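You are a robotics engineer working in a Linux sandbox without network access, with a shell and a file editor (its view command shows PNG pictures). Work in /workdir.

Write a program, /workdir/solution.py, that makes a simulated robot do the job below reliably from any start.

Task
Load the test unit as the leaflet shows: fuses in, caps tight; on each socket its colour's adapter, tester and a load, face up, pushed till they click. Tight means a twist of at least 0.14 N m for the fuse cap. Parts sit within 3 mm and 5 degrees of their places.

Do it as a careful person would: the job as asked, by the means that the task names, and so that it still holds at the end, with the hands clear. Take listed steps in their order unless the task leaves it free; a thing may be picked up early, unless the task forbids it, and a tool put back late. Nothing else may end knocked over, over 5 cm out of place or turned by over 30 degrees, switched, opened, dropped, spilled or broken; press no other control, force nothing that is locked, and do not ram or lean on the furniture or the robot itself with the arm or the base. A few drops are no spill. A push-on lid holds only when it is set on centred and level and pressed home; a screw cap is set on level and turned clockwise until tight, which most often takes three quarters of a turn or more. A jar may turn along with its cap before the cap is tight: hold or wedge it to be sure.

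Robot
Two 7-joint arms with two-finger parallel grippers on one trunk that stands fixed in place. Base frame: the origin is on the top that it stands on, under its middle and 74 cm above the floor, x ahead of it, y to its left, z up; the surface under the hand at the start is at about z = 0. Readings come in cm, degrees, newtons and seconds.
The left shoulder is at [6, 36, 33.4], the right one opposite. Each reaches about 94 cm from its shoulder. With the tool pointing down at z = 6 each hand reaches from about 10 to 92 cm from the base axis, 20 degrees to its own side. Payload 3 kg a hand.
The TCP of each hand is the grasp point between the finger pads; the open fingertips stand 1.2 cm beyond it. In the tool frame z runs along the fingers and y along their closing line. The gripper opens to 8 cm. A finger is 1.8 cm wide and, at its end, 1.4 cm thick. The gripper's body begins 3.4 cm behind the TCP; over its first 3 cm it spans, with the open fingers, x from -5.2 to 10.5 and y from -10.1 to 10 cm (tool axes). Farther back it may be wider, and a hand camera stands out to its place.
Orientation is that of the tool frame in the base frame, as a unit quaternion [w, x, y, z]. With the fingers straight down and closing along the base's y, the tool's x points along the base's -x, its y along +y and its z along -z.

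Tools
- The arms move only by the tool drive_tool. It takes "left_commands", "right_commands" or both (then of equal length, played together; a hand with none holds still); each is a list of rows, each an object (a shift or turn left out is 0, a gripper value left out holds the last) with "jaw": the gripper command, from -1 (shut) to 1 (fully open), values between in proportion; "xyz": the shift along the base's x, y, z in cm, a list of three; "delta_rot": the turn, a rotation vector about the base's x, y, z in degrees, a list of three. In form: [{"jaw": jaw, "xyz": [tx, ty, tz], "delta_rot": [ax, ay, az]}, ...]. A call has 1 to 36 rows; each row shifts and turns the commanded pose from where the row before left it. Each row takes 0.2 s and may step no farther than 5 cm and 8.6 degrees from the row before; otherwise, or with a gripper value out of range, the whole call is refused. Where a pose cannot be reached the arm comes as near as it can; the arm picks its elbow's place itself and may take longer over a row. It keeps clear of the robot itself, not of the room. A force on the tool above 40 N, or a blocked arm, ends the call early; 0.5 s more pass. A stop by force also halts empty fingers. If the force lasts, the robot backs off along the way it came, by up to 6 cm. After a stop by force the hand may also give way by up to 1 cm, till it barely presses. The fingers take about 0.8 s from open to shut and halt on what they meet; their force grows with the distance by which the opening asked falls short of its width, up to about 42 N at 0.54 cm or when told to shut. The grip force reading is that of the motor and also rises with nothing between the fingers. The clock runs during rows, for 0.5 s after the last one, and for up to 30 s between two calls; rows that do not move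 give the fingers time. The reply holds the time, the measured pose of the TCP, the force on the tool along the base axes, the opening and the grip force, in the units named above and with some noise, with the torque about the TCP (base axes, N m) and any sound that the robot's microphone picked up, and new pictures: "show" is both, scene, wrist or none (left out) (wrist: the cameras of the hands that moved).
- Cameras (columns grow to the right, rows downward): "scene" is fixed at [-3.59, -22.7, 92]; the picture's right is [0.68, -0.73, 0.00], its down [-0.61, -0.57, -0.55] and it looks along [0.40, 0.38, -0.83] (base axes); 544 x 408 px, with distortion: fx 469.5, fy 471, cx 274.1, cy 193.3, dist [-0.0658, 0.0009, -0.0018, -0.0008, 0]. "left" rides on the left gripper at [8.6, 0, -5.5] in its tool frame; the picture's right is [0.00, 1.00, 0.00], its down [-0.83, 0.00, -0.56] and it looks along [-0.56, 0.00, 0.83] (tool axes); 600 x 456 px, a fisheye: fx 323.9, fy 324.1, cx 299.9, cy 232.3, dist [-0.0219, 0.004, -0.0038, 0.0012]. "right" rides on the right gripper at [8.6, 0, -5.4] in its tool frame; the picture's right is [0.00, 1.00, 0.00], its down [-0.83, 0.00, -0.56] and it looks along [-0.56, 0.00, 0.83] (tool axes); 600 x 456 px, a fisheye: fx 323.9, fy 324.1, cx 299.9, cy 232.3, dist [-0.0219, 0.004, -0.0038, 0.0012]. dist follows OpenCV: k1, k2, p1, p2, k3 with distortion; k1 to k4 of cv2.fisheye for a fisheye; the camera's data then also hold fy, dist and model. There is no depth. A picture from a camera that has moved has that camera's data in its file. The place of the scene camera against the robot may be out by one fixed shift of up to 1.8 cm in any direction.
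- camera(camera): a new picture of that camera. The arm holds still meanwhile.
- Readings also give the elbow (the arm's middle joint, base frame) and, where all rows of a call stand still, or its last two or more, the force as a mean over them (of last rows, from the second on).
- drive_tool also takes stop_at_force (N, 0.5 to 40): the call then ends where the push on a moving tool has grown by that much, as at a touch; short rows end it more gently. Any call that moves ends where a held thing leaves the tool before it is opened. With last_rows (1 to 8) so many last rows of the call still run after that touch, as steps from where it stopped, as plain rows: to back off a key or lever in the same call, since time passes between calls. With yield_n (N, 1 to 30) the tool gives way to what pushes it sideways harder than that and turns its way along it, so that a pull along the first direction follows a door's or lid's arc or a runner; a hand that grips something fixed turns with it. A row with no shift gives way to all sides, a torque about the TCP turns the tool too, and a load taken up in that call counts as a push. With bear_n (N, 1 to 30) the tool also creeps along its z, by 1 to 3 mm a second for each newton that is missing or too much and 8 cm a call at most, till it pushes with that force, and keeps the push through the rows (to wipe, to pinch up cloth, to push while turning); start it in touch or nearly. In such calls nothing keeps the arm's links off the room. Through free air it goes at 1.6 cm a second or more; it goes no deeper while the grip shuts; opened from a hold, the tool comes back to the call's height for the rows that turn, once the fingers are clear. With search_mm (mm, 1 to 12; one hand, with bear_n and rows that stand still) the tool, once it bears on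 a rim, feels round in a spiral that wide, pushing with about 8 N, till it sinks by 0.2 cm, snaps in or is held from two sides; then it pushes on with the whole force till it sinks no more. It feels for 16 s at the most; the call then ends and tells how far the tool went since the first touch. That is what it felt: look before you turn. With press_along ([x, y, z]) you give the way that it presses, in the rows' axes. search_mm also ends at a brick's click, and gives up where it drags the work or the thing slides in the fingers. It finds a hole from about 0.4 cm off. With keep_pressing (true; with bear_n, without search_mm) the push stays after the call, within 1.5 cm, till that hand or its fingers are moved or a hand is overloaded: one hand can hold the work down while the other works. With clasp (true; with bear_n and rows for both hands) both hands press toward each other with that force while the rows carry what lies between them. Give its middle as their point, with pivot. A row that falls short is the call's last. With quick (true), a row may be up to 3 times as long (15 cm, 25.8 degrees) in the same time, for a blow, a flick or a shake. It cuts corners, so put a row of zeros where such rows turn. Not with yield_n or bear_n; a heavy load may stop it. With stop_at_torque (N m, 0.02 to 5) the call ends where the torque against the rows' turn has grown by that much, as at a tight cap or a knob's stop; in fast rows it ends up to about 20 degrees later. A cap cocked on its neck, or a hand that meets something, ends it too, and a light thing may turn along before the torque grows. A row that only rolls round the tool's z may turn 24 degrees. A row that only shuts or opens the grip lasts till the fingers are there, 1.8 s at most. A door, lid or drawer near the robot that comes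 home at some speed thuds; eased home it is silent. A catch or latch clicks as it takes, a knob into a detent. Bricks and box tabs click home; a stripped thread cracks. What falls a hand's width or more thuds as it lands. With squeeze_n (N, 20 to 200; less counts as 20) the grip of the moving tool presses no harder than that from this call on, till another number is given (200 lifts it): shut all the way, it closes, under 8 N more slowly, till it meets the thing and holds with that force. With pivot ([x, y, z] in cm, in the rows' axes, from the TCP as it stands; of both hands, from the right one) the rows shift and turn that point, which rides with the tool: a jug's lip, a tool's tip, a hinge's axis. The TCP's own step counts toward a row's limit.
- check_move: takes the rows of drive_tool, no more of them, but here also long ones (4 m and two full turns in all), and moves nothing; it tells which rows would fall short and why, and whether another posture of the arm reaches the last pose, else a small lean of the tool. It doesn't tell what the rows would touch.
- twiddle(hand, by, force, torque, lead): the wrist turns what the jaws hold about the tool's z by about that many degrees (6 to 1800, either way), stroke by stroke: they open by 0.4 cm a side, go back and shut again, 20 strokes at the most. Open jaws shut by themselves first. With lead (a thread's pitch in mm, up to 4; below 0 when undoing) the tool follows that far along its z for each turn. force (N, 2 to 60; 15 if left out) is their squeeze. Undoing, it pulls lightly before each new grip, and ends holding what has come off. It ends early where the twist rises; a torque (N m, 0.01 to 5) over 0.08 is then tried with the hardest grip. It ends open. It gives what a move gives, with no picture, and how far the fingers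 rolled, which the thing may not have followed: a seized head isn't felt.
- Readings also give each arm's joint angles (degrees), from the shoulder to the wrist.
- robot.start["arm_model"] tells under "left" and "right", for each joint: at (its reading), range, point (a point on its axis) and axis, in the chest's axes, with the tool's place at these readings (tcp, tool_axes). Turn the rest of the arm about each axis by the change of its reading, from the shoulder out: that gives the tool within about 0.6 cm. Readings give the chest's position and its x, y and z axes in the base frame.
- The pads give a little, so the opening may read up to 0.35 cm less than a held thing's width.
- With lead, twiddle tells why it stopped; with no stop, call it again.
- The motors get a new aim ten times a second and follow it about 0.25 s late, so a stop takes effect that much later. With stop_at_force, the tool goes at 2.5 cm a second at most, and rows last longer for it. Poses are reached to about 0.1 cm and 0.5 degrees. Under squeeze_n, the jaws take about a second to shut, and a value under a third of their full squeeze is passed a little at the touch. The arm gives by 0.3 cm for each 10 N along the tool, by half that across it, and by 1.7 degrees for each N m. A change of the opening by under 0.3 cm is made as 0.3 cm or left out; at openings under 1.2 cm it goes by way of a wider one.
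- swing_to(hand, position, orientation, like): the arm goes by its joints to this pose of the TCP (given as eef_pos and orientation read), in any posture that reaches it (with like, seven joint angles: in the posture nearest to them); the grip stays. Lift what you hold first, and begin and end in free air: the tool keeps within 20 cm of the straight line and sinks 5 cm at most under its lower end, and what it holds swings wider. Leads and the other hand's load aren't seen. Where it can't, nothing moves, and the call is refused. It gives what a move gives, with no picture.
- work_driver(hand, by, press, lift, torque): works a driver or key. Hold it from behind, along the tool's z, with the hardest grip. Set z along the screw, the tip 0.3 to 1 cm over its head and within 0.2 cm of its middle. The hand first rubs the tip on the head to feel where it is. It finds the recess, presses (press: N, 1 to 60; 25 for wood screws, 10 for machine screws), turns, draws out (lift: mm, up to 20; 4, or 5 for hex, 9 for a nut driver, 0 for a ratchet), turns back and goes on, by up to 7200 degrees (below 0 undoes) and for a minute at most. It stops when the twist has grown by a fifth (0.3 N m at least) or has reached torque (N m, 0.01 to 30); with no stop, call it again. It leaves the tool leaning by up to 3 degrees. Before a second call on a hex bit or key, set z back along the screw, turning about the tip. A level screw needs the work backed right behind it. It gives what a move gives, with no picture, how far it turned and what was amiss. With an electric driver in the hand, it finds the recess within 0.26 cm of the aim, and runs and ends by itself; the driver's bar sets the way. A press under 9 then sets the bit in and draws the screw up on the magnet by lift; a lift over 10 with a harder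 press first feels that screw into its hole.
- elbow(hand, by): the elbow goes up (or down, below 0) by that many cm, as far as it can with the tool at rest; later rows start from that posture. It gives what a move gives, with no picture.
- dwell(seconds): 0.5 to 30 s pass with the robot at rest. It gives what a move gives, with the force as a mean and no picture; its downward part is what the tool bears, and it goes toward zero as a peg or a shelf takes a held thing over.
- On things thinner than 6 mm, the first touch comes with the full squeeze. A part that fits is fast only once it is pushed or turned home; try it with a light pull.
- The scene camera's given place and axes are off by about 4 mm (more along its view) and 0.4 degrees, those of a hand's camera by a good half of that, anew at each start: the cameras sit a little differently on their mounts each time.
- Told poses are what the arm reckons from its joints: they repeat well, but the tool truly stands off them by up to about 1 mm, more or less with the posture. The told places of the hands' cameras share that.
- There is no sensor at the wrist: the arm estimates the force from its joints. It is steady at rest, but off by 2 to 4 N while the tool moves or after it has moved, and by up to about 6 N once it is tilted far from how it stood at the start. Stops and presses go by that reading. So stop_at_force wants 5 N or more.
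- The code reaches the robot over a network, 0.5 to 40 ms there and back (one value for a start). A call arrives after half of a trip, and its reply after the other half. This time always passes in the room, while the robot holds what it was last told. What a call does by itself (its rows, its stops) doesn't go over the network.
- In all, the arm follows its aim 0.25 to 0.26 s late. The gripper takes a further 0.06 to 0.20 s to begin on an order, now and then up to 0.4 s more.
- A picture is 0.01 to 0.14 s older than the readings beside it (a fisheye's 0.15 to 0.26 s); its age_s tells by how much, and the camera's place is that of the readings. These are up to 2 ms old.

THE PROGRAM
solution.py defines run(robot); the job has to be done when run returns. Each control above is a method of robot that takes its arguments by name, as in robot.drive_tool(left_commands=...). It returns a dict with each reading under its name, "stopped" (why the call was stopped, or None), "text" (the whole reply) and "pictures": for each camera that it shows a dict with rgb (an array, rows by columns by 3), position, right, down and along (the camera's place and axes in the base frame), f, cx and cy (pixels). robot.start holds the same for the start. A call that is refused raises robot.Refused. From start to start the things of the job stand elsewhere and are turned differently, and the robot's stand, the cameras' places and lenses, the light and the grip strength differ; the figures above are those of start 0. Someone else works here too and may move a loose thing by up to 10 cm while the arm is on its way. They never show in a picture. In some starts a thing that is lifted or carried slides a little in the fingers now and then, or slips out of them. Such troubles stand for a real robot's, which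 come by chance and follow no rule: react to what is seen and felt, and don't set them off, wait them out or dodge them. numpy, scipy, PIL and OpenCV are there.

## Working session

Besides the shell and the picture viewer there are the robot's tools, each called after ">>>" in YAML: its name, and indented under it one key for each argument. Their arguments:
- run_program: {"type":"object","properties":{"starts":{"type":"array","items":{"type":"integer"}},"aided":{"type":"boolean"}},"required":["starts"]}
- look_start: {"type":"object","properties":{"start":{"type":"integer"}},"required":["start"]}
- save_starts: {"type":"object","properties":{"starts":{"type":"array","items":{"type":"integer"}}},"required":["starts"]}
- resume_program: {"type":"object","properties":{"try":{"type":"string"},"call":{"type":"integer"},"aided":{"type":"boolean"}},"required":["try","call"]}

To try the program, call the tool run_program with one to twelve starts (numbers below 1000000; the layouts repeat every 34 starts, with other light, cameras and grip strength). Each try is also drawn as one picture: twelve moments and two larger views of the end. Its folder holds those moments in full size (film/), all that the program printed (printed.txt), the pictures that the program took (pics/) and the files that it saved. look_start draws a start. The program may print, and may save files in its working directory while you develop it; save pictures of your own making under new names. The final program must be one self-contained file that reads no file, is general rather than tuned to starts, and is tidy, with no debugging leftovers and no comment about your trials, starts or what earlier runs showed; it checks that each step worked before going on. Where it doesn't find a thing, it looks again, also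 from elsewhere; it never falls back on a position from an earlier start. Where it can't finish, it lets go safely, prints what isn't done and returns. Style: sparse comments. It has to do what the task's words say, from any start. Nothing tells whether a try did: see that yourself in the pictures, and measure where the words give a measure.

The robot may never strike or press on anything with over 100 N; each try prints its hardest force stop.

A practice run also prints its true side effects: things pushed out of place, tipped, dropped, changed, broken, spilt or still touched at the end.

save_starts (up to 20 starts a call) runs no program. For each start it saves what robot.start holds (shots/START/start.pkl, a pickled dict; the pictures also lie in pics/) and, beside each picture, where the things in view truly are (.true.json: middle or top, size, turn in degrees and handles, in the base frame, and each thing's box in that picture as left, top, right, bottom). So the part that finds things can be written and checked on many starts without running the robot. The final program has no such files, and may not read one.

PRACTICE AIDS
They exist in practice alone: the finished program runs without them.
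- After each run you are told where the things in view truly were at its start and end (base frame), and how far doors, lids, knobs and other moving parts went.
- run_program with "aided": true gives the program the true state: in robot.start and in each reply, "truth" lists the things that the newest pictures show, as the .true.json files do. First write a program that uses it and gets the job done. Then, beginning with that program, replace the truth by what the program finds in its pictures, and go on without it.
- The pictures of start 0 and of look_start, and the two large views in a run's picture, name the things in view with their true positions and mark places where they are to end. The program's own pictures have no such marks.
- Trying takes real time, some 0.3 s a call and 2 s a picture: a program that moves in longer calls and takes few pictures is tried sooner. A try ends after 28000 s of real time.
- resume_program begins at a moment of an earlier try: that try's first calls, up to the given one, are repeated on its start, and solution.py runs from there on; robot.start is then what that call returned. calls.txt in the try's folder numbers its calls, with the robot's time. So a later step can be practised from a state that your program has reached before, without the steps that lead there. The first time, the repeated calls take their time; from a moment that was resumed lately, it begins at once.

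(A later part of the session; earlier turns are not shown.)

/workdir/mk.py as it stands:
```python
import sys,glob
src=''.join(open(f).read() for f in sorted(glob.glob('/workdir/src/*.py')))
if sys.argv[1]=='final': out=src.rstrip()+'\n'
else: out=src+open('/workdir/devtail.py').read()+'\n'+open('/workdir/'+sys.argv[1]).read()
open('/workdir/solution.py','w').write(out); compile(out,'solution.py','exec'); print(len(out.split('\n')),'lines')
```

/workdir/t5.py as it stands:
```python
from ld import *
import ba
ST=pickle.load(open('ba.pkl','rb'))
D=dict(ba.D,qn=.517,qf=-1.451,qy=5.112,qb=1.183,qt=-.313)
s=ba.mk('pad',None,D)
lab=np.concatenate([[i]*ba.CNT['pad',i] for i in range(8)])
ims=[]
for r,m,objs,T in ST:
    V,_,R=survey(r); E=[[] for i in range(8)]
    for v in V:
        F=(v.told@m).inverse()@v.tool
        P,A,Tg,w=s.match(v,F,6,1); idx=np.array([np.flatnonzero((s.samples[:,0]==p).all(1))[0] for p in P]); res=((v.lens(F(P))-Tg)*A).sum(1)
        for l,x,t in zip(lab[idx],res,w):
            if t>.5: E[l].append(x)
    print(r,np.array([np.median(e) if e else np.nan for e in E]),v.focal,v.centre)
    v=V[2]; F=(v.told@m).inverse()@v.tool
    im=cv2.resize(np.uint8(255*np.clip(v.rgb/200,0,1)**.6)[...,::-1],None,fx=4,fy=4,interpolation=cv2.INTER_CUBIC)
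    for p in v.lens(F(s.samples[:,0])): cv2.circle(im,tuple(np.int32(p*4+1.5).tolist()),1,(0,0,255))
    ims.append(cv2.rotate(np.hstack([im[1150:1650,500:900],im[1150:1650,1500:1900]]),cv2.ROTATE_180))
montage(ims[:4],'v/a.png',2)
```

```bash
cd /workdir && sed -i 's/qn=.517,qf=-1.451,qy=5.112,qb=1.183,qt=-.313/qn=.9,qf=-1.068,qy=4.971,qb=.977,qt=-.426/' t5.py && python3 t5.py
```

```text
025_start1 [-0.35 -0.16  0.14  0.32 -0.14 -0.37 -0.16  0.29] [323.9 324.1] [299.9 232.3]
025_start2 [ 0.02 -0.68 -0.13  0.15 -0.19 -0.41  0.06 -0.11] [323.9 324.1] [299.9 232.3]
025_start3 [-0.46  0.22  0.25 -0.11 -0.2   0.02  0.34  0.16] [323.9 324.1] [299.9 232.3]
025_start4 [ 0.09 -0.66 -0.4  -0.09  0.17 -0.75 -0.07  0.08] [323.9 324.1] [299.9 232.3]
025_start5 [-0.24 -0.18 -0.09  0.    0.02 -0.6   0.06 -0.18] [323.9 324.1] [299.9 232.3]
025_start6 [ 0.31  0.08  0.05 -0.14  0.03 -0.11 -0.23 -0.13] [323.9 324.1] [299.9 232.3]
025_start7 [ 0.44  0.55 -0.14  1.05 -0.15  0.12 -0.04  0.01] [323.9 324.1] [299.9 232.3]
024_start8 [-0.01  0.08  0.09 -0.08 -0.07 -0.   -0.3   0.01] [323.9 324.1] [299.9 232.3]
025_start9 [-0.15  0.45  0.13 -0.73  0.04 -0.03  0.27 -0.02] [323.9 324.1] [299.9 232.3]
025_start10 [-0.29 -0.01 -0.21 -0.06  0.28  0.08  0.01 -0.06] [323.9 324.1] [299.9 232.3]
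025_start11 [-0.62 -0.06 -0.25 -0.09  0.07  0.13  0.34  0.04] [323.9 324.1] [299.9 232.3]
025_start12 [-0.25  0.26 -0.18 -0.24 -0.08  0.05  0.08  0.26] [323.9 324.1] [299.9 232.3]
025_start13 [-0.3   0.42  0.29 -0.01  0.06  0.   -0.04 -0.31] [323.9 324.1] [299.9 232.3]
024_start24 [-0.07  0.65 -0.08  0.28 -0.1  -0.27  0.19  0.19] [323.9 324.1] [299.9 232.3]
```

View /workdir/v/a.png

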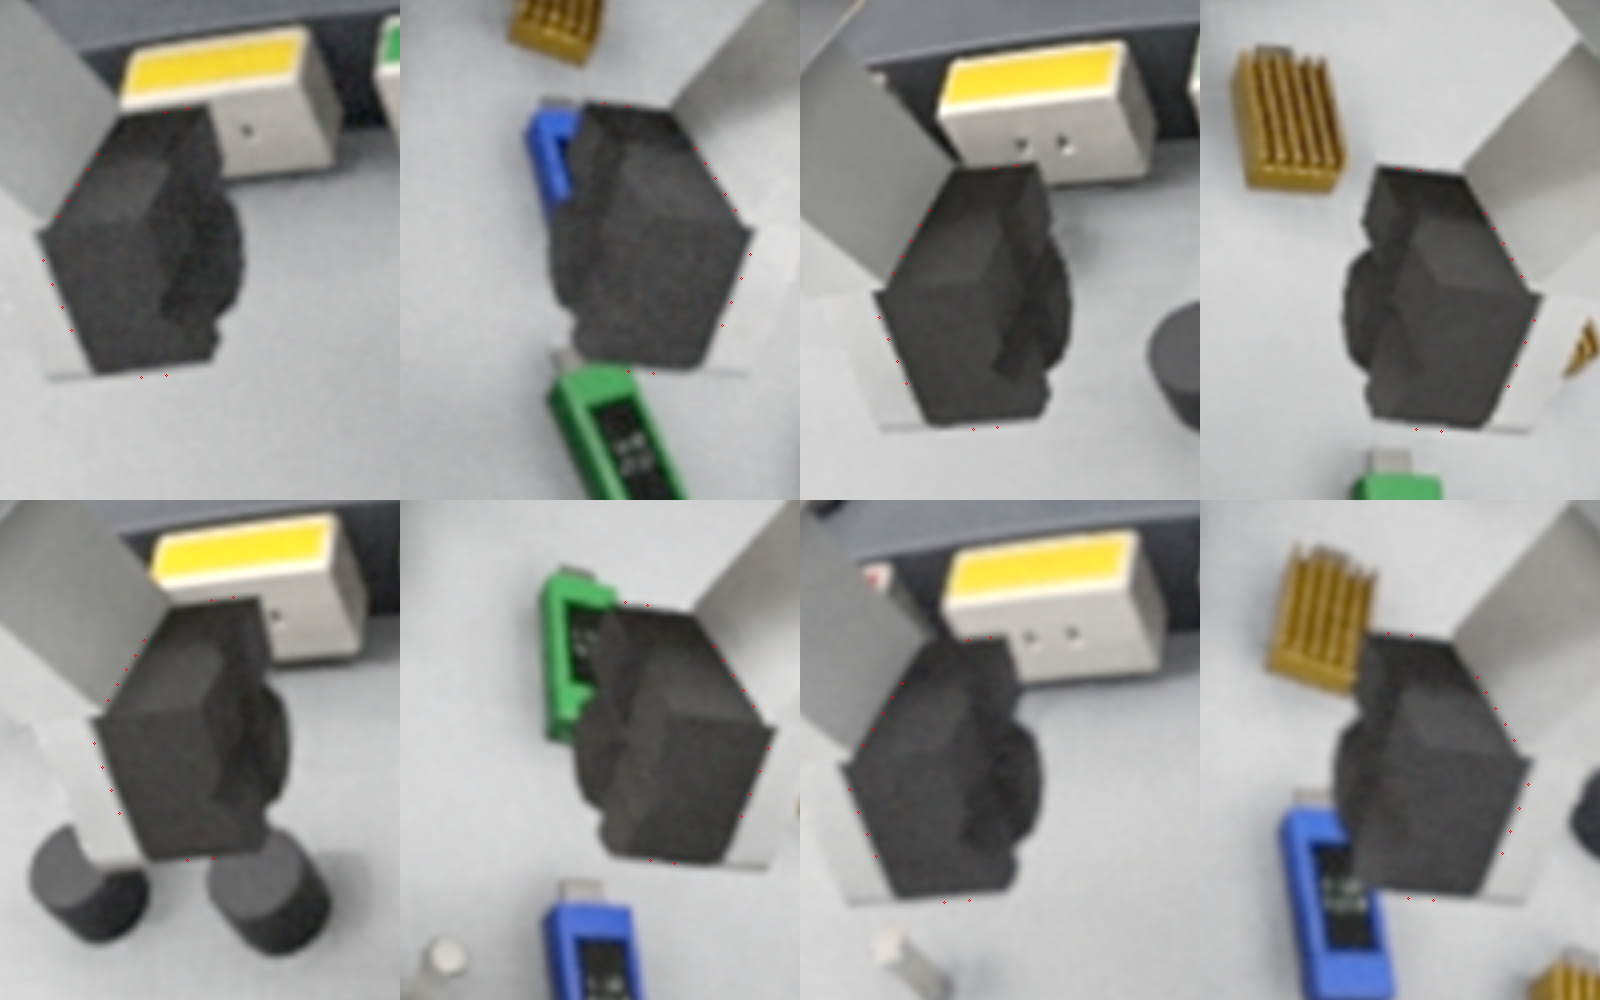

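```bash
cd /workdir && sed -n '1,/arm.move(\*arm.arc(arm.pose,eye/p' e2.py > e3.py && tail -3 e3.py && python3 mk.py e3.py
```

```text
        a.move(*way)
    for v in SURVEY:
        arm.move(*arm.arc(arm.pose,eye(unit,*v)),rest=1); arm.look()
485 lines
```

>>> run_program:
  starts: [0,14,15,16,17,18,19,20,21,22]
  aided: true

```text
start 0: the program ran to its end; ended at 27 s after 20 calls; force stops 0; side effects: none; picture: runs/026_start0/film.png
truly, at the start (base frame, cm): cartridge fuse middle [43.7, 33.0, 1.9], turned 73.0 degrees; cartridge fuse middle [39.8, 3.7, 1.9], turned 166.0 degrees; cartridge fuse middle [36.3, 21.1, 1.9], turned -79.0 degrees; cartridge fuse middle [14.0, -1.0, 1.9], turned -179.0 degrees; power adapter middle [38.0, 39.8, 1.6], turned -85.0 degrees; usb tester middle [23.4, -12.2, 0.8], turned -78.0 degrees; load resistor middle [32.0, 10.0, 1.0], turned -114.0 degrees; fuse cap middle [18.2, 20.8, 1.4], turned -49.0 degrees; power adapter middle [28.6, 40.0, 1.6], turned -94.0 degrees; usb tester middle [22.1, 1.3, 0.8], turned -91.0 degrees; load resistor middle [37.0, -9.4, 1.0], turned -114.0 degrees; fuse cap middle [43.2, 20.6, 1.4], turned -102.0 degrees; power adapter middle [38.4, 47.0, 1.6], turned -87.0 degrees; usb tester middle [37.1, -2.0, 0.8], turned -93.0 degrees; load resistor middle [39.8, 11.8, 1.0], turned -117.0 degrees; fuse cap middle [38.9, 58.0, 1.4], turned 112.0 degrees
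truly, at the end (base frame, cm): cartridge fuse middle [43.7, 33.0, 1.9], turned 73.0 degrees; cartridge fuse middle [39.8, 3.7, 1.9], turned 166.0 degrees; cartridge fuse middle [36.3, 21.1, 1.9], turned -79.0 degrees; cartridge fuse middle [14.0, -1.0, 1.9], turned -179.0 degrees; power adapter middle [38.0, 39.8, 1.6], turned -85.0 degrees; usb tester middle [23.4, -12.2, 0.8], turned -78.0 degrees; load resistor middle [32.0, 10.0, 1.0], turned -114.0 degrees; fuse cap middle [18.2, 20.8, 1.4], turned -49.0 degrees; power adapter middle [28.6, 40.0, 1.6], turned -94.0 degrees; usb tester middle [22.1, 1.3, 0.8], turned -91.0 degrees; load resistor middle [37.0, -9.4, 1.0], turned -114.0 degrees; fuse cap middle [43.2, 20.6, 1.4], turned -102.0 degrees; power adapter middle [38.4, 47.0, 1.6], turned -87.0 degrees; usb tester middle [37.1, -2.0, 0.8], turned -93.0 degrees; load resistor middle [39.8, 11.8, 1.0], turned -117.0 degrees; fuse cap middle [38.9, 58.0, 1.4], turned 112.0 degrees

start 14: the program ran to its end; ended at 24 s after 20 calls; force stops 0; side effects: none; picture: runs/026_start14/film.png
truly, at the start (base frame, cm): cartridge fuse middle [33.9, -12.4, 1.9], turned 121.0 degrees; cartridge fuse middle [37.9, -7.0, 1.9], turned 91.0 degrees; cartridge fuse middle [44.1, -34.3, 1.9], turned -13.0 degrees; cartridge fuse middle [30.0, -23.4, 1.9], turned 107.0 degrees; power adapter middle [37.5, -0.3, 1.6], turned -89.0 degrees; usb tester middle [26.0, -53.0, 0.8], turned -100.0 degrees; load resistor middle [24.0, -42.8, 1.0], turned -105.0 degrees; fuse cap middle [13.5, -20.8, 1.4], turned 166.0 degrees; power adapter middle [28.1, 0.8, 1.6], turned -90.0 degrees; usb tester middle [26.4, -27.6, 0.8], turned -98.0 degrees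; load resistor middle [40.1, -53.7, 1.0], turned -92.0 degrees; fuse cap middle [31.5, -16.9, 1.4], turned 118.0 degrees; power adapter middle [38.4, 7.0, 1.6], turned -87.0 degrees; usb tester middle [45.1, -48.8, 0.8], turned -91.0 degrees; load resistor middle [48.6, -41.7, 1.0], turned -83.0 degrees; fuse cap middle [35.6, -23.8, 1.4], turned 32.0 degrees
truly, at the end (base frame, cm): cartridge fuse middle [33.9, -12.4, 1.9], turned 121.0 degrees; cartridge fuse middle [37.9, -7.0, 1.9], turned 91.0 degrees; cartridge fuse middle [44.1, -34.3, 1.9], turned -13.0 degrees; cartridge fuse middle [30.0, -23.4, 1.9], turned 107.0 degrees; power adapter middle [37.5, -0.3, 1.6], turned -89.0 degrees; usb tester middle [26.0, -53.0, 0.8], turned -100.0 degrees; load resistor middle [24.0, -42.8, 1.0], turned -105.0 degrees; fuse cap middle [13.5, -20.8, 1.4], turned 166.0 degrees; power adapter middle [28.1, 0.8, 1.6], turned -90.0 degrees; usb tester middle [26.4, -27.6, 0.8], turned -98.0 degrees; load resistor middle [40.1, -53.7, 1.0], turned -92.0 degrees; fuse cap middle [31.5, -16.9, 1.4], turned 118.0 degrees; power adapter middle [38.4, 7.0, 1.6], turned -87.0 degrees; usb tester middle [45.1, -48.8, 0.8], turned -91.0 degrees; load resistor middle [48.6, -41.7, 1.0], turned -83.0 degrees; fuse cap middle [35.6, -23.8, 1.4], turned 32.0 degrees

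start 15: the program ran to its end; ended at 25 s after 20 calls; force stops 0; side effects: none; picture: runs/026_start15/film.png
truly, at the start (base frame, cm): cartridge fuse middle [25.9, -26.7, 1.9], turned -63.0 degrees; cartridge fuse middle [22.9, 8.6, 2.1], turned -99.0 degrees; cartridge fuse middle [43.8, -23.2, 1.9], turned 55.0 degrees; cartridge fuse middle [16.8, -14.1, 1.9], turned 10.0 degrees; power adapter middle [38.0, -1.2, 1.6], turned -81.0 degrees; usb tester middle [26.6, -49.4, 0.8], turned -109.0 degrees; load resistor middle [21.8, -43.9, 1.0], turned -90.0 degrees; fuse cap middle [34.5, -18.1, 1.4], turned -85.0 degrees; power adapter middle [27.6, 0.7, 1.6], turned -89.0 degrees; usb tester middle [33.1, -27.1, 0.8], turned -69.0 degrees; load resistor middle [35.5, -53.1, 1.0], turned -91.0 degrees; fuse cap middle [34.5, -13.6, 1.4], turned 91.0 degrees; power adapter middle [38.4, 7.0, 1.6], turned -87.0 degrees; usb tester middle [22.8, -32.3, 0.8], turned -72.0 degrees; load resistor middle [44.5, -40.9, 1.0], turned -86.0 degrees; fuse cap middle [48.5, 3.8, 1.4], turned -20.0 degrees
truly, at the end (base frame, cm): cartridge fuse middle [25.9, -26.7, 1.9], turned -63.0 degrees; cartridge fuse middle [22.9, 8.6, 2.1], turned -99.0 degrees; cartridge fuse middle [43.8, -23.2, 1.9], turned 55.0 degrees; cartridge fuse middle [16.8, -14.1, 1.9], turned 10.0 degrees; power adapter middle [38.0, -1.2, 1.6], turned -81.0 degrees; usb tester middle [26.6, -49.4, 0.8], turned -109.0 degrees; load resistor middle [21.8, -43.9, 1.0], turned -90.0 degrees; fuse cap middle [34.5, -18.1, 1.4], turned -85.0 degrees; power adapter middle [27.6, 0.7, 1.6], turned -89.0 degrees; usb tester middle [33.1, -27.1, 0.8], turned -69.0 degrees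; load resistor middle [35.5, -53.1, 1.0], turned -91.0 degrees; fuse cap middle [34.5, -13.6, 1.4], turned 91.0 degrees; power adapter middle [38.4, 7.0, 1.6], turned -87.0 degrees; usb tester middle [22.8, -32.3, 0.8], turned -72.0 degrees; load resistor middle [44.5, -40.9, 1.0], turned -86.0 degrees; fuse cap middle [48.5, 3.8, 1.4], turned -20.0 degrees

start 16: the program ran to its end; ended at 24 s after 20 calls; force stops 0; side effects: none; picture: runs/026_start16/film.png
truly, at the start (base frame, cm): cartridge fuse middle [12.8, -13.4, 1.9], turned 150.0 degrees; cartridge fuse middle [26.2, -23.7, 1.9], turned -123.0 degrees; cartridge fuse middle [43.0, -12.4, 1.9], turned 65.0 degrees; cartridge fuse middle [43.0, -15.7, 1.9], turned -59.0 degrees; power adapter middle [38.0, 0.0, 1.6], turned -96.0 degrees; usb tester middle [22.0, -51.5, 0.8], turned -92.0 degrees; load resistor middle [25.7, -43.7, 1.0], turned -84.0 degrees; fuse cap middle [16.3, -22.8, 1.4], turned -43.0 degrees; power adapter middle [28.6, 0.0, 1.6], turned -94.0 degrees; usb tester middle [18.3, -28.9, 0.8], turned -113.0 degrees; load resistor middle [33.9, -49.3, 1.0], turned -118.0 degrees; fuse cap middle [15.7, -1.7, 1.4], turned -76.0 degrees; power adapter middle [38.9, 6.8, 1.6], turned -84.0 degrees; usb tester middle [36.3, -43.0, 0.8], turned -86.0 degrees; load resistor middle [34.5, -31.0, 1.0], turned -75.0 degrees; fuse cap middle [60.0, 11.6, 1.4], turned -115.0 degrees
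truly, at the end (base frame, cm): cartridge fuse middle [12.8, -13.4, 1.9], turned 150.0 degrees; cartridge fuse middle [26.2, -23.7, 1.9], turned -123.0 degrees; cartridge fuse middle [43.0, -12.4, 1.9], turned 65.0 degrees; cartridge fuse middle [43.0, -15.7, 1.9], turned -59.0 degrees; power adapter middle [38.0, 0.0, 1.6], turned -96.0 degrees; usb tester middle [22.0, -51.5, 0.8], turned -92.0 degrees; load resistor middle [25.7, -43.7, 1.0], turned -84.0 degrees; fuse cap middle [16.3, -22.8, 1.4], turned -43.0 degrees; power adapter middle [28.6, 0.0, 1.6], turned -94.0 degrees; usb tester middle [18.3, -28.9, 0.8], turned -113.0 degrees; load resistor middle [33.9, -49.3, 1.0], turned -118.0 degrees; fuse cap middle [15.7, -1.7, 1.4], turned -76.0 degrees; power adapter middle [38.9, 6.8, 1.6], turned -84.0 degrees; usb tester middle [36.3, -43.0, 0.8], turned -86.0 degrees; load resistor middle [34.5, -31.0, 1.0], turned -75.0 degrees; fuse cap middle [60.0, 11.6, 1.4], turned -115.0 degrees

start 17: the program ran to its end; ended at 24 s after 20 calls; force stops 0; side effects: none; picture: runs/026_start17/film.png
truly, at the start (base frame, cm): cartridge fuse middle [16.6, -22.5, 1.9], turned 121.0 degrees; cartridge fuse middle [15.3, -3.5, 1.9], turned -136.0 degrees; cartridge fuse middle [27.6, -13.4, 1.9], turned 135.0 degrees; cartridge fuse middle [37.9, -14.9, 1.9], turned 74.0 degrees; power adapter middle [37.1, 0.2, 1.6], turned -86.0 degrees; usb tester middle [28.2, -48.1, 0.8], turned -93.0 degrees; load resistor middle [18.0, -34.9, 1.0], turned -90.0 degrees; power adapter middle [28.6, 0.0, 1.6], turned -94.0 degrees; usb tester middle [21.9, -40.5, 0.8], turned -69.0 degrees; load resistor middle [43.7, -53.1, 1.0], turned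 -102.0 degrees; fuse cap middle [42.9, -21.3, 1.4], turned 108.0 degrees; power adapter middle [38.4, 7.0, 1.6], turned -87.0 degrees; usb tester middle [46.1, -44.1, 0.8], turned -63.0 degrees; load resistor middle [40.1, -28.5, 1.0], turned -96.0 degrees; fuse cap middle [29.9, -22.2, 1.4], turned 44.0 degrees; power adapter middle [29.0, 7.2, 1.6], turned -93.0 degrees
truly, at the end (base frame, cm): cartridge fuse middle [16.6, -22.5, 1.9], turned 121.0 degrees; cartridge fuse middle [15.3, -3.5, 1.9], turned -136.0 degrees; cartridge fuse middle [27.6, -13.4, 1.9], turned 135.0 degrees; cartridge fuse middle [37.9, -14.9, 1.9], turned 74.0 degrees; power adapter middle [37.1, 0.2, 1.6], turned -86.0 degrees; usb tester middle [28.2, -48.1, 0.8], turned -93.0 degrees; load resistor middle [18.0, -34.9, 1.0], turned -90.0 degrees; fuse cap middle [15.9, -55.7, 1.4], turned 39.0 degrees; power adapter middle [28.6, 0.0, 1.6], turned -94.0 degrees; usb tester middle [21.9, -40.5, 0.8], turned -69.0 degrees; load resistor middle [43.7, -53.1, 1.0], turned -102.0 degrees; fuse cap middle [42.9, -21.3, 1.4], turned 108.0 degrees; power adapter middle [38.4, 7.0, 1.6], turned -87.0 degrees; usb tester middle [46.1, -44.1, 0.8], turned -63.0 degrees; load resistor middle [40.1, -28.5, 1.0], turned -96.0 degrees; fuse cap middle [29.9, -22.2, 1.4], turned 44.0 degrees

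start 18: the program ran to its end; ended at 26 s after 20 calls; force stops 0; side effects: none; picture: runs/026_start18/film.png
truly, at the start (base frame, cm): cartridge fuse middle [29.3, 30.8, 1.9], turned -76.0 degrees; cartridge fuse middle [27.7, 27.3, 1.9], turned 117.0 degrees; cartridge fuse middle [43.0, 28.0, 1.9], turned 58.0 degrees; cartridge fuse middle [32.4, 33.1, 1.9], turned 81.0 degrees; power adapter middle [37.7, 49.9, 1.6], turned -91.0 degrees; usb tester middle [24.2, 3.1, 0.8], turned -106.0 degrees; load resistor middle [17.1, 18.5, 1.0], turned -64.0 degrees; fuse cap middle [38.0, 42.3, 1.4], turned 73.0 degrees; power adapter middle [28.9, 50.0, 1.6], turned -96.0 degrees; usb tester middle [21.0, 12.3, 0.8], turned -110.0 degrees; load resistor middle [36.4, 1.9, 1.0], turned -83.0 degrees; fuse cap middle [12.4, 50.4, 1.4], turned 86.0 degrees; power adapter middle [38.4, 56.2, 1.6], turned -92.0 degrees; usb tester middle [38.1, 7.2, 0.8], turned -82.0 degrees; load resistor middle [38.5, 18.1, 1.0], turned -101.0 degrees; fuse cap middle [52.0, 67.5, 1.4], turned 27.0 degrees
truly, at the end (base frame, cm): cartridge fuse middle [29.3, 30.8, 1.9], turned -76.0 degrees; cartridge fuse middle [27.7, 27.3, 1.9], turned 117.0 degrees; cartridge fuse middle [43.0, 28.0, 1.9], turned 58.0 degrees; cartridge fuse middle [32.4, 33.1, 1.9], turned 81.0 degrees; power adapter middle [37.7, 49.9, 1.6], turned -91.0 degrees; usb tester middle [24.2, 3.1, 0.8], turned -106.0 degrees; load resistor middle [17.1, 18.5, 1.0], turned -64.0 degrees; fuse cap middle [38.0, 42.3, 1.4], turned 73.0 degrees; power adapter middle [28.9, 50.0, 1.6], turned -96.0 degrees; usb tester middle [21.0, 12.3, 0.8], turned -110.0 degrees; load resistor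 middle [36.4, 1.9, 1.0], turned -83.0 degrees; fuse cap middle [12.4, 50.4, 1.4], turned 86.0 degrees; power adapter middle [38.4, 56.2, 1.6], turned -92.0 degrees; usb tester middle [38.1, 7.2, 0.8], turned -82.0 degrees; load resistor middle [38.5, 18.1, 1.0], turned -101.0 degrees; fuse cap middle [52.0, 67.5, 1.4], turned 27.0 degrees

start 19: the program ran to its end; ended at 27 s after 20 calls; force stops 0; side effects: none; picture: runs/026_start19/film.png
truly, at the start (base frame, cm): cartridge fuse middle [25.0, 3.4, 1.9], turned 51.0 degrees; cartridge fuse middle [11.3, 18.5, 1.9], turned -67.0 degrees; cartridge fuse middle [32.9, 15.6, 1.9], turned -125.0 degrees; cartridge fuse middle [36.3, 23.1, 1.9], turned 70.0 degrees; power adapter middle [38.5, 38.7, 1.6], turned -89.0 degrees; usb tester middle [27.0, -10.0, 0.8], turned -72.0 degrees; load resistor middle [34.0, 8.0, 1.0], turned -64.0 degrees; fuse cap middle [17.2, 2.8, 1.4], turned -14.0 degrees; power adapter middle [28.6, 40.0, 1.6], turned -94.0 degrees; usb tester middle [25.8, -4.0, 0.8], turned -92.0 degrees; load resistor middle [36.4, -10.0, 1.0], turned -116.0 degrees; fuse cap middle [13.9, -11.3, 1.4], turned 120.0 degrees; power adapter middle [38.4, 47.0, 1.6], turned -87.0 degrees; usb tester middle [35.0, -3.0, 0.8], turned -97.0 degrees; load resistor middle [46.5, -2.7, 1.0], turned -97.0 degrees; fuse cap middle [38.5, 16.2, 1.4], turned -22.0 degrees
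truly, at the end (base frame, cm): cartridge fuse middle [25.0, 3.4, 1.9], turned 51.0 degrees; cartridge fuse middle [11.3, 18.5, 1.9], turned -67.0 degrees; cartridge fuse middle [32.9, 15.6, 1.9], turned -125.0 degrees; cartridge fuse middle [36.3, 23.1, 1.9], turned 70.0 degrees; power adapter middle [38.5, 38.7, 1.6], turned -89.0 degrees; usb tester middle [27.0, -10.0, 0.8], turned -72.0 degrees; load resistor middle [34.0, 8.0, 1.0], turned -64.0 degrees; fuse cap middle [17.2, 2.8, 1.4], turned -14.0 degrees; power adapter middle [28.6, 40.0, 1.6], turned -94.0 degrees; usb tester middle [25.8, -4.0, 0.8], turned -92.0 degrees; load resistor middle [36.4, -10.0, 1.0], turned -116.0 degrees; fuse cap middle [13.9, -11.3, 1.4], turned 120.0 degrees; power adapter middle [38.4, 47.0, 1.6], turned -87.0 degrees; usb tester middle [35.0, -3.0, 0.8], turned -97.0 degrees; load resistor middle [46.5, -2.7, 1.0], turned -97.0 degrees; fuse cap middle [38.5, 16.2, 1.4], turned -22.0 degrees

start 20: the program ran to its end; ended at 28 s after 20 calls; force stops 0; side effects: none; picture: runs/026_start20/film.png
truly, at the start (base frame, cm): cartridge fuse middle [34.2, 13.9, 1.9], turned -96.0 degrees; cartridge fuse middle [29.2, 33.2, 1.9], turned -110.0 degrees; cartridge fuse middle [16.8, 29.9, 1.9], turned 46.0 degrees; cartridge fuse middle [12.7, 19.8, 1.9], turned 15.0 degrees; power adapter middle [37.5, 38.9, 1.6], turned -86.0 degrees; usb tester middle [14.5, 3.4, 0.8], turned -106.0 degrees; load resistor middle [24.6, 9.6, 1.0], turned -116.0 degrees; fuse cap middle [36.5, 20.0, 1.4], turned -90.0 degrees; power adapter middle [28.6, 40.0, 1.6], turned -94.0 degrees; usb tester middle [25.3, -2.4, 0.8], turned -79.0 degrees; load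 resistor middle [33.6, -9.9, 1.0], turned -99.0 degrees; fuse cap middle [41.4, 9.5, 1.4], turned -169.0 degrees; power adapter middle [38.7, 45.9, 1.6], turned -84.0 degrees; usb tester middle [35.9, -2.8, 0.8], turned -98.0 degrees; load resistor middle [47.0, -2.0, 1.0], turned -75.0 degrees; fuse cap middle [43.9, 59.1, 1.4], turned 77.0 degrees
truly, at the end (base frame, cm): cartridge fuse middle [34.2, 13.9, 1.9], turned -96.0 degrees; cartridge fuse middle [29.2, 33.2, 1.9], turned -110.0 degrees; cartridge fuse middle [16.8, 29.9, 1.9], turned 46.0 degrees; cartridge fuse middle [12.7, 19.8, 1.9], turned 15.0 degrees; power adapter middle [37.5, 38.9, 1.6], turned -86.0 degrees; usb tester middle [14.5, 3.4, 0.8], turned -106.0 degrees; load resistor middle [24.6, 9.6, 1.0], turned -116.0 degrees; fuse cap middle [36.5, 20.0, 1.4], turned -90.0 degrees; power adapter middle [28.6, 40.0, 1.6], turned -94.0 degrees; usb tester middle [25.3, -2.4, 0.8], turned -79.0 degrees; load resistor middle [33.6, -9.9, 1.0], turned -99.0 degrees; fuse cap middle [41.4, 9.5, 1.4], turned -169.0 degrees; power adapter middle [38.7, 45.9, 1.6], turned -84.0 degrees; usb tester middle [35.9, -2.8, 0.8], turned -98.0 degrees; load resistor middle [47.0, -2.0, 1.0], turned -75.0 degrees; fuse cap middle [43.9, 59.1, 1.4], turned 77.0 degrees

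start 21: the program ran to its end; ended at 26 s after 20 calls; force stops 0; side effects: none; picture: runs/026_start21/film.png
truly, at the start (base frame, cm): cartridge fuse middle [41.2, 37.6, 1.9], turned -152.0 degrees; cartridge fuse middle [31.6, 13.3, 1.9], turned 69.0 degrees; cartridge fuse middle [33.0, 40.1, 1.9], turned -16.0 degrees; cartridge fuse middle [34.7, 34.4, 1.9], turned -176.0 degrees; power adapter middle [38.2, 50.7, 1.6], turned -90.0 degrees; usb tester middle [23.1, 2.0, 0.8], turned -86.0 degrees; load resistor middle [26.4, 6.7, 1.0], turned -87.0 degrees; fuse cap middle [15.5, 49.7, 1.4], turned 42.0 degrees; power adapter middle [28.6, 50.0, 1.6], turned -94.0 degrees; usb tester middle [22.6, 19.0, 0.8], turned -72.0 degrees; load resistor middle [35.8, -2.3, 1.0], turned -110.0 degrees; fuse cap middle [10.1, 11.2, 1.4], turned 91.0 degrees; power adapter middle [38.2, 56.9, 1.6], turned -88.0 degrees; usb tester middle [43.1, 8.1, 0.8], turned -87.0 degrees; load resistor middle [39.4, 20.6, 1.0], turned -102.0 degrees; fuse cap middle [40.5, 26.9, 1.4], turned 70.0 degrees
truly, at the end (base frame, cm): cartridge fuse middle [41.2, 37.6, 1.9], turned -152.0 degrees; cartridge fuse middle [31.6, 13.3, 1.9], turned 69.0 degrees; cartridge fuse middle [33.0, 40.1, 1.9], turned -16.0 degrees; cartridge fuse middle [34.7, 34.4, 1.9], turned -176.0 degrees; power adapter middle [38.2, 50.7, 1.6], turned -90.0 degrees; usb tester middle [23.1, 2.0, 0.8], turned -86.0 degrees; load resistor middle [26.4, 6.7, 1.0], turned -87.0 degrees; fuse cap middle [15.5, 49.7, 1.4], turned 42.0 degrees; power adapter middle [28.6, 50.0, 1.6], turned -94.0 degrees; usb tester middle [22.6, 19.0, 0.8], turned -72.0 degrees; load resistor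 middle [35.8, -2.3, 1.0], turned -110.0 degrees; fuse cap middle [10.1, 11.2, 1.4], turned 91.0 degrees; power adapter middle [38.2, 56.9, 1.6], turned -88.0 degrees; usb tester middle [43.1, 8.1, 0.8], turned -87.0 degrees; load resistor middle [39.4, 20.6, 1.0], turned -102.0 degrees; fuse cap middle [40.5, 26.9, 1.4], turned 70.0 degrees

start 22: the program ran to its end; ended at 25 s after 20 calls; force stops 0; side effects: none; picture: runs/026_start22/film.png
truly, at the start (base frame, cm): cartridge fuse middle [39.3, -13.9, 1.9], turned 140.0 degrees; cartridge fuse middle [32.8, -21.3, 1.9], turned 40.0 degrees; cartridge fuse middle [43.8, -12.6, 1.9], turned -48.0 degrees; power adapter middle [38.2, -0.5, 1.6], turned -85.0 degrees; usb tester middle [23.7, -49.0, 0.8], turned -94.0 degrees; load resistor middle [23.4, -32.5, 1.0], turned -97.0 degrees; fuse cap middle [31.4, -17.2, 1.4], turned -167.0 degrees; power adapter middle [27.4, 0.3, 1.6], turned -90.0 degrees; usb tester middle [21.7, -37.9, 0.8], turned -104.0 degrees; load resistor middle [43.9, -53.9, 1.0], turned -100.0 degrees; fuse cap middle [26.1, -22.6, 1.4], turned 164.0 degrees; power adapter middle [38.5, 6.1, 1.6], turned -91.0 degrees; usb tester middle [34.6, -42.3, 0.8], turned -88.0 degrees; load resistor middle [43.4, -38.0, 1.0], turned -107.0 degrees; fuse cap middle [34.9, -8.9, 1.4], turned -67.0 degrees; power adapter middle [29.0, 7.2, 1.6], turned -93.0 degrees
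truly, at the end (base frame, cm): cartridge fuse middle [39.3, -13.9, 1.9], turned 140.0 degrees; cartridge fuse middle [11.3, -14.1, 1.9], turned 54.0 degrees; cartridge fuse middle [32.8, -21.3, 1.9], turned 40.0 degrees; cartridge fuse middle [43.8, -12.6, 1.9], turned -48.0 degrees; power adapter middle [38.2, -0.5, 1.6], turned -85.0 degrees; usb tester middle [23.7, -49.0, 0.8], turned -94.0 degrees; load resistor middle [23.4, -32.5, 1.0], turned -97.0 degrees; fuse cap middle [31.4, -17.2, 1.4], turned -167.0 degrees; power adapter middle [27.4, 0.3, 1.6], turned -90.0 degrees; usb tester middle [21.7, -37.9, 0.8], turned -104.0 degrees; load resistor middle [43.9, -53.9, 1.0], turned -100.0 degrees; fuse cap middle [26.1, -22.6, 1.4], turned 164.0 degrees; power adapter middle [38.5, 6.1, 1.6], turned -91.0 degrees; usb tester middle [34.6, -42.3, 0.8], turned -88.0 degrees; load resistor middle [43.4, -38.0, 1.0], turned -107.0 degrees; fuse cap middle [34.9, -8.9, 1.4], turned -67.0 degrees
```

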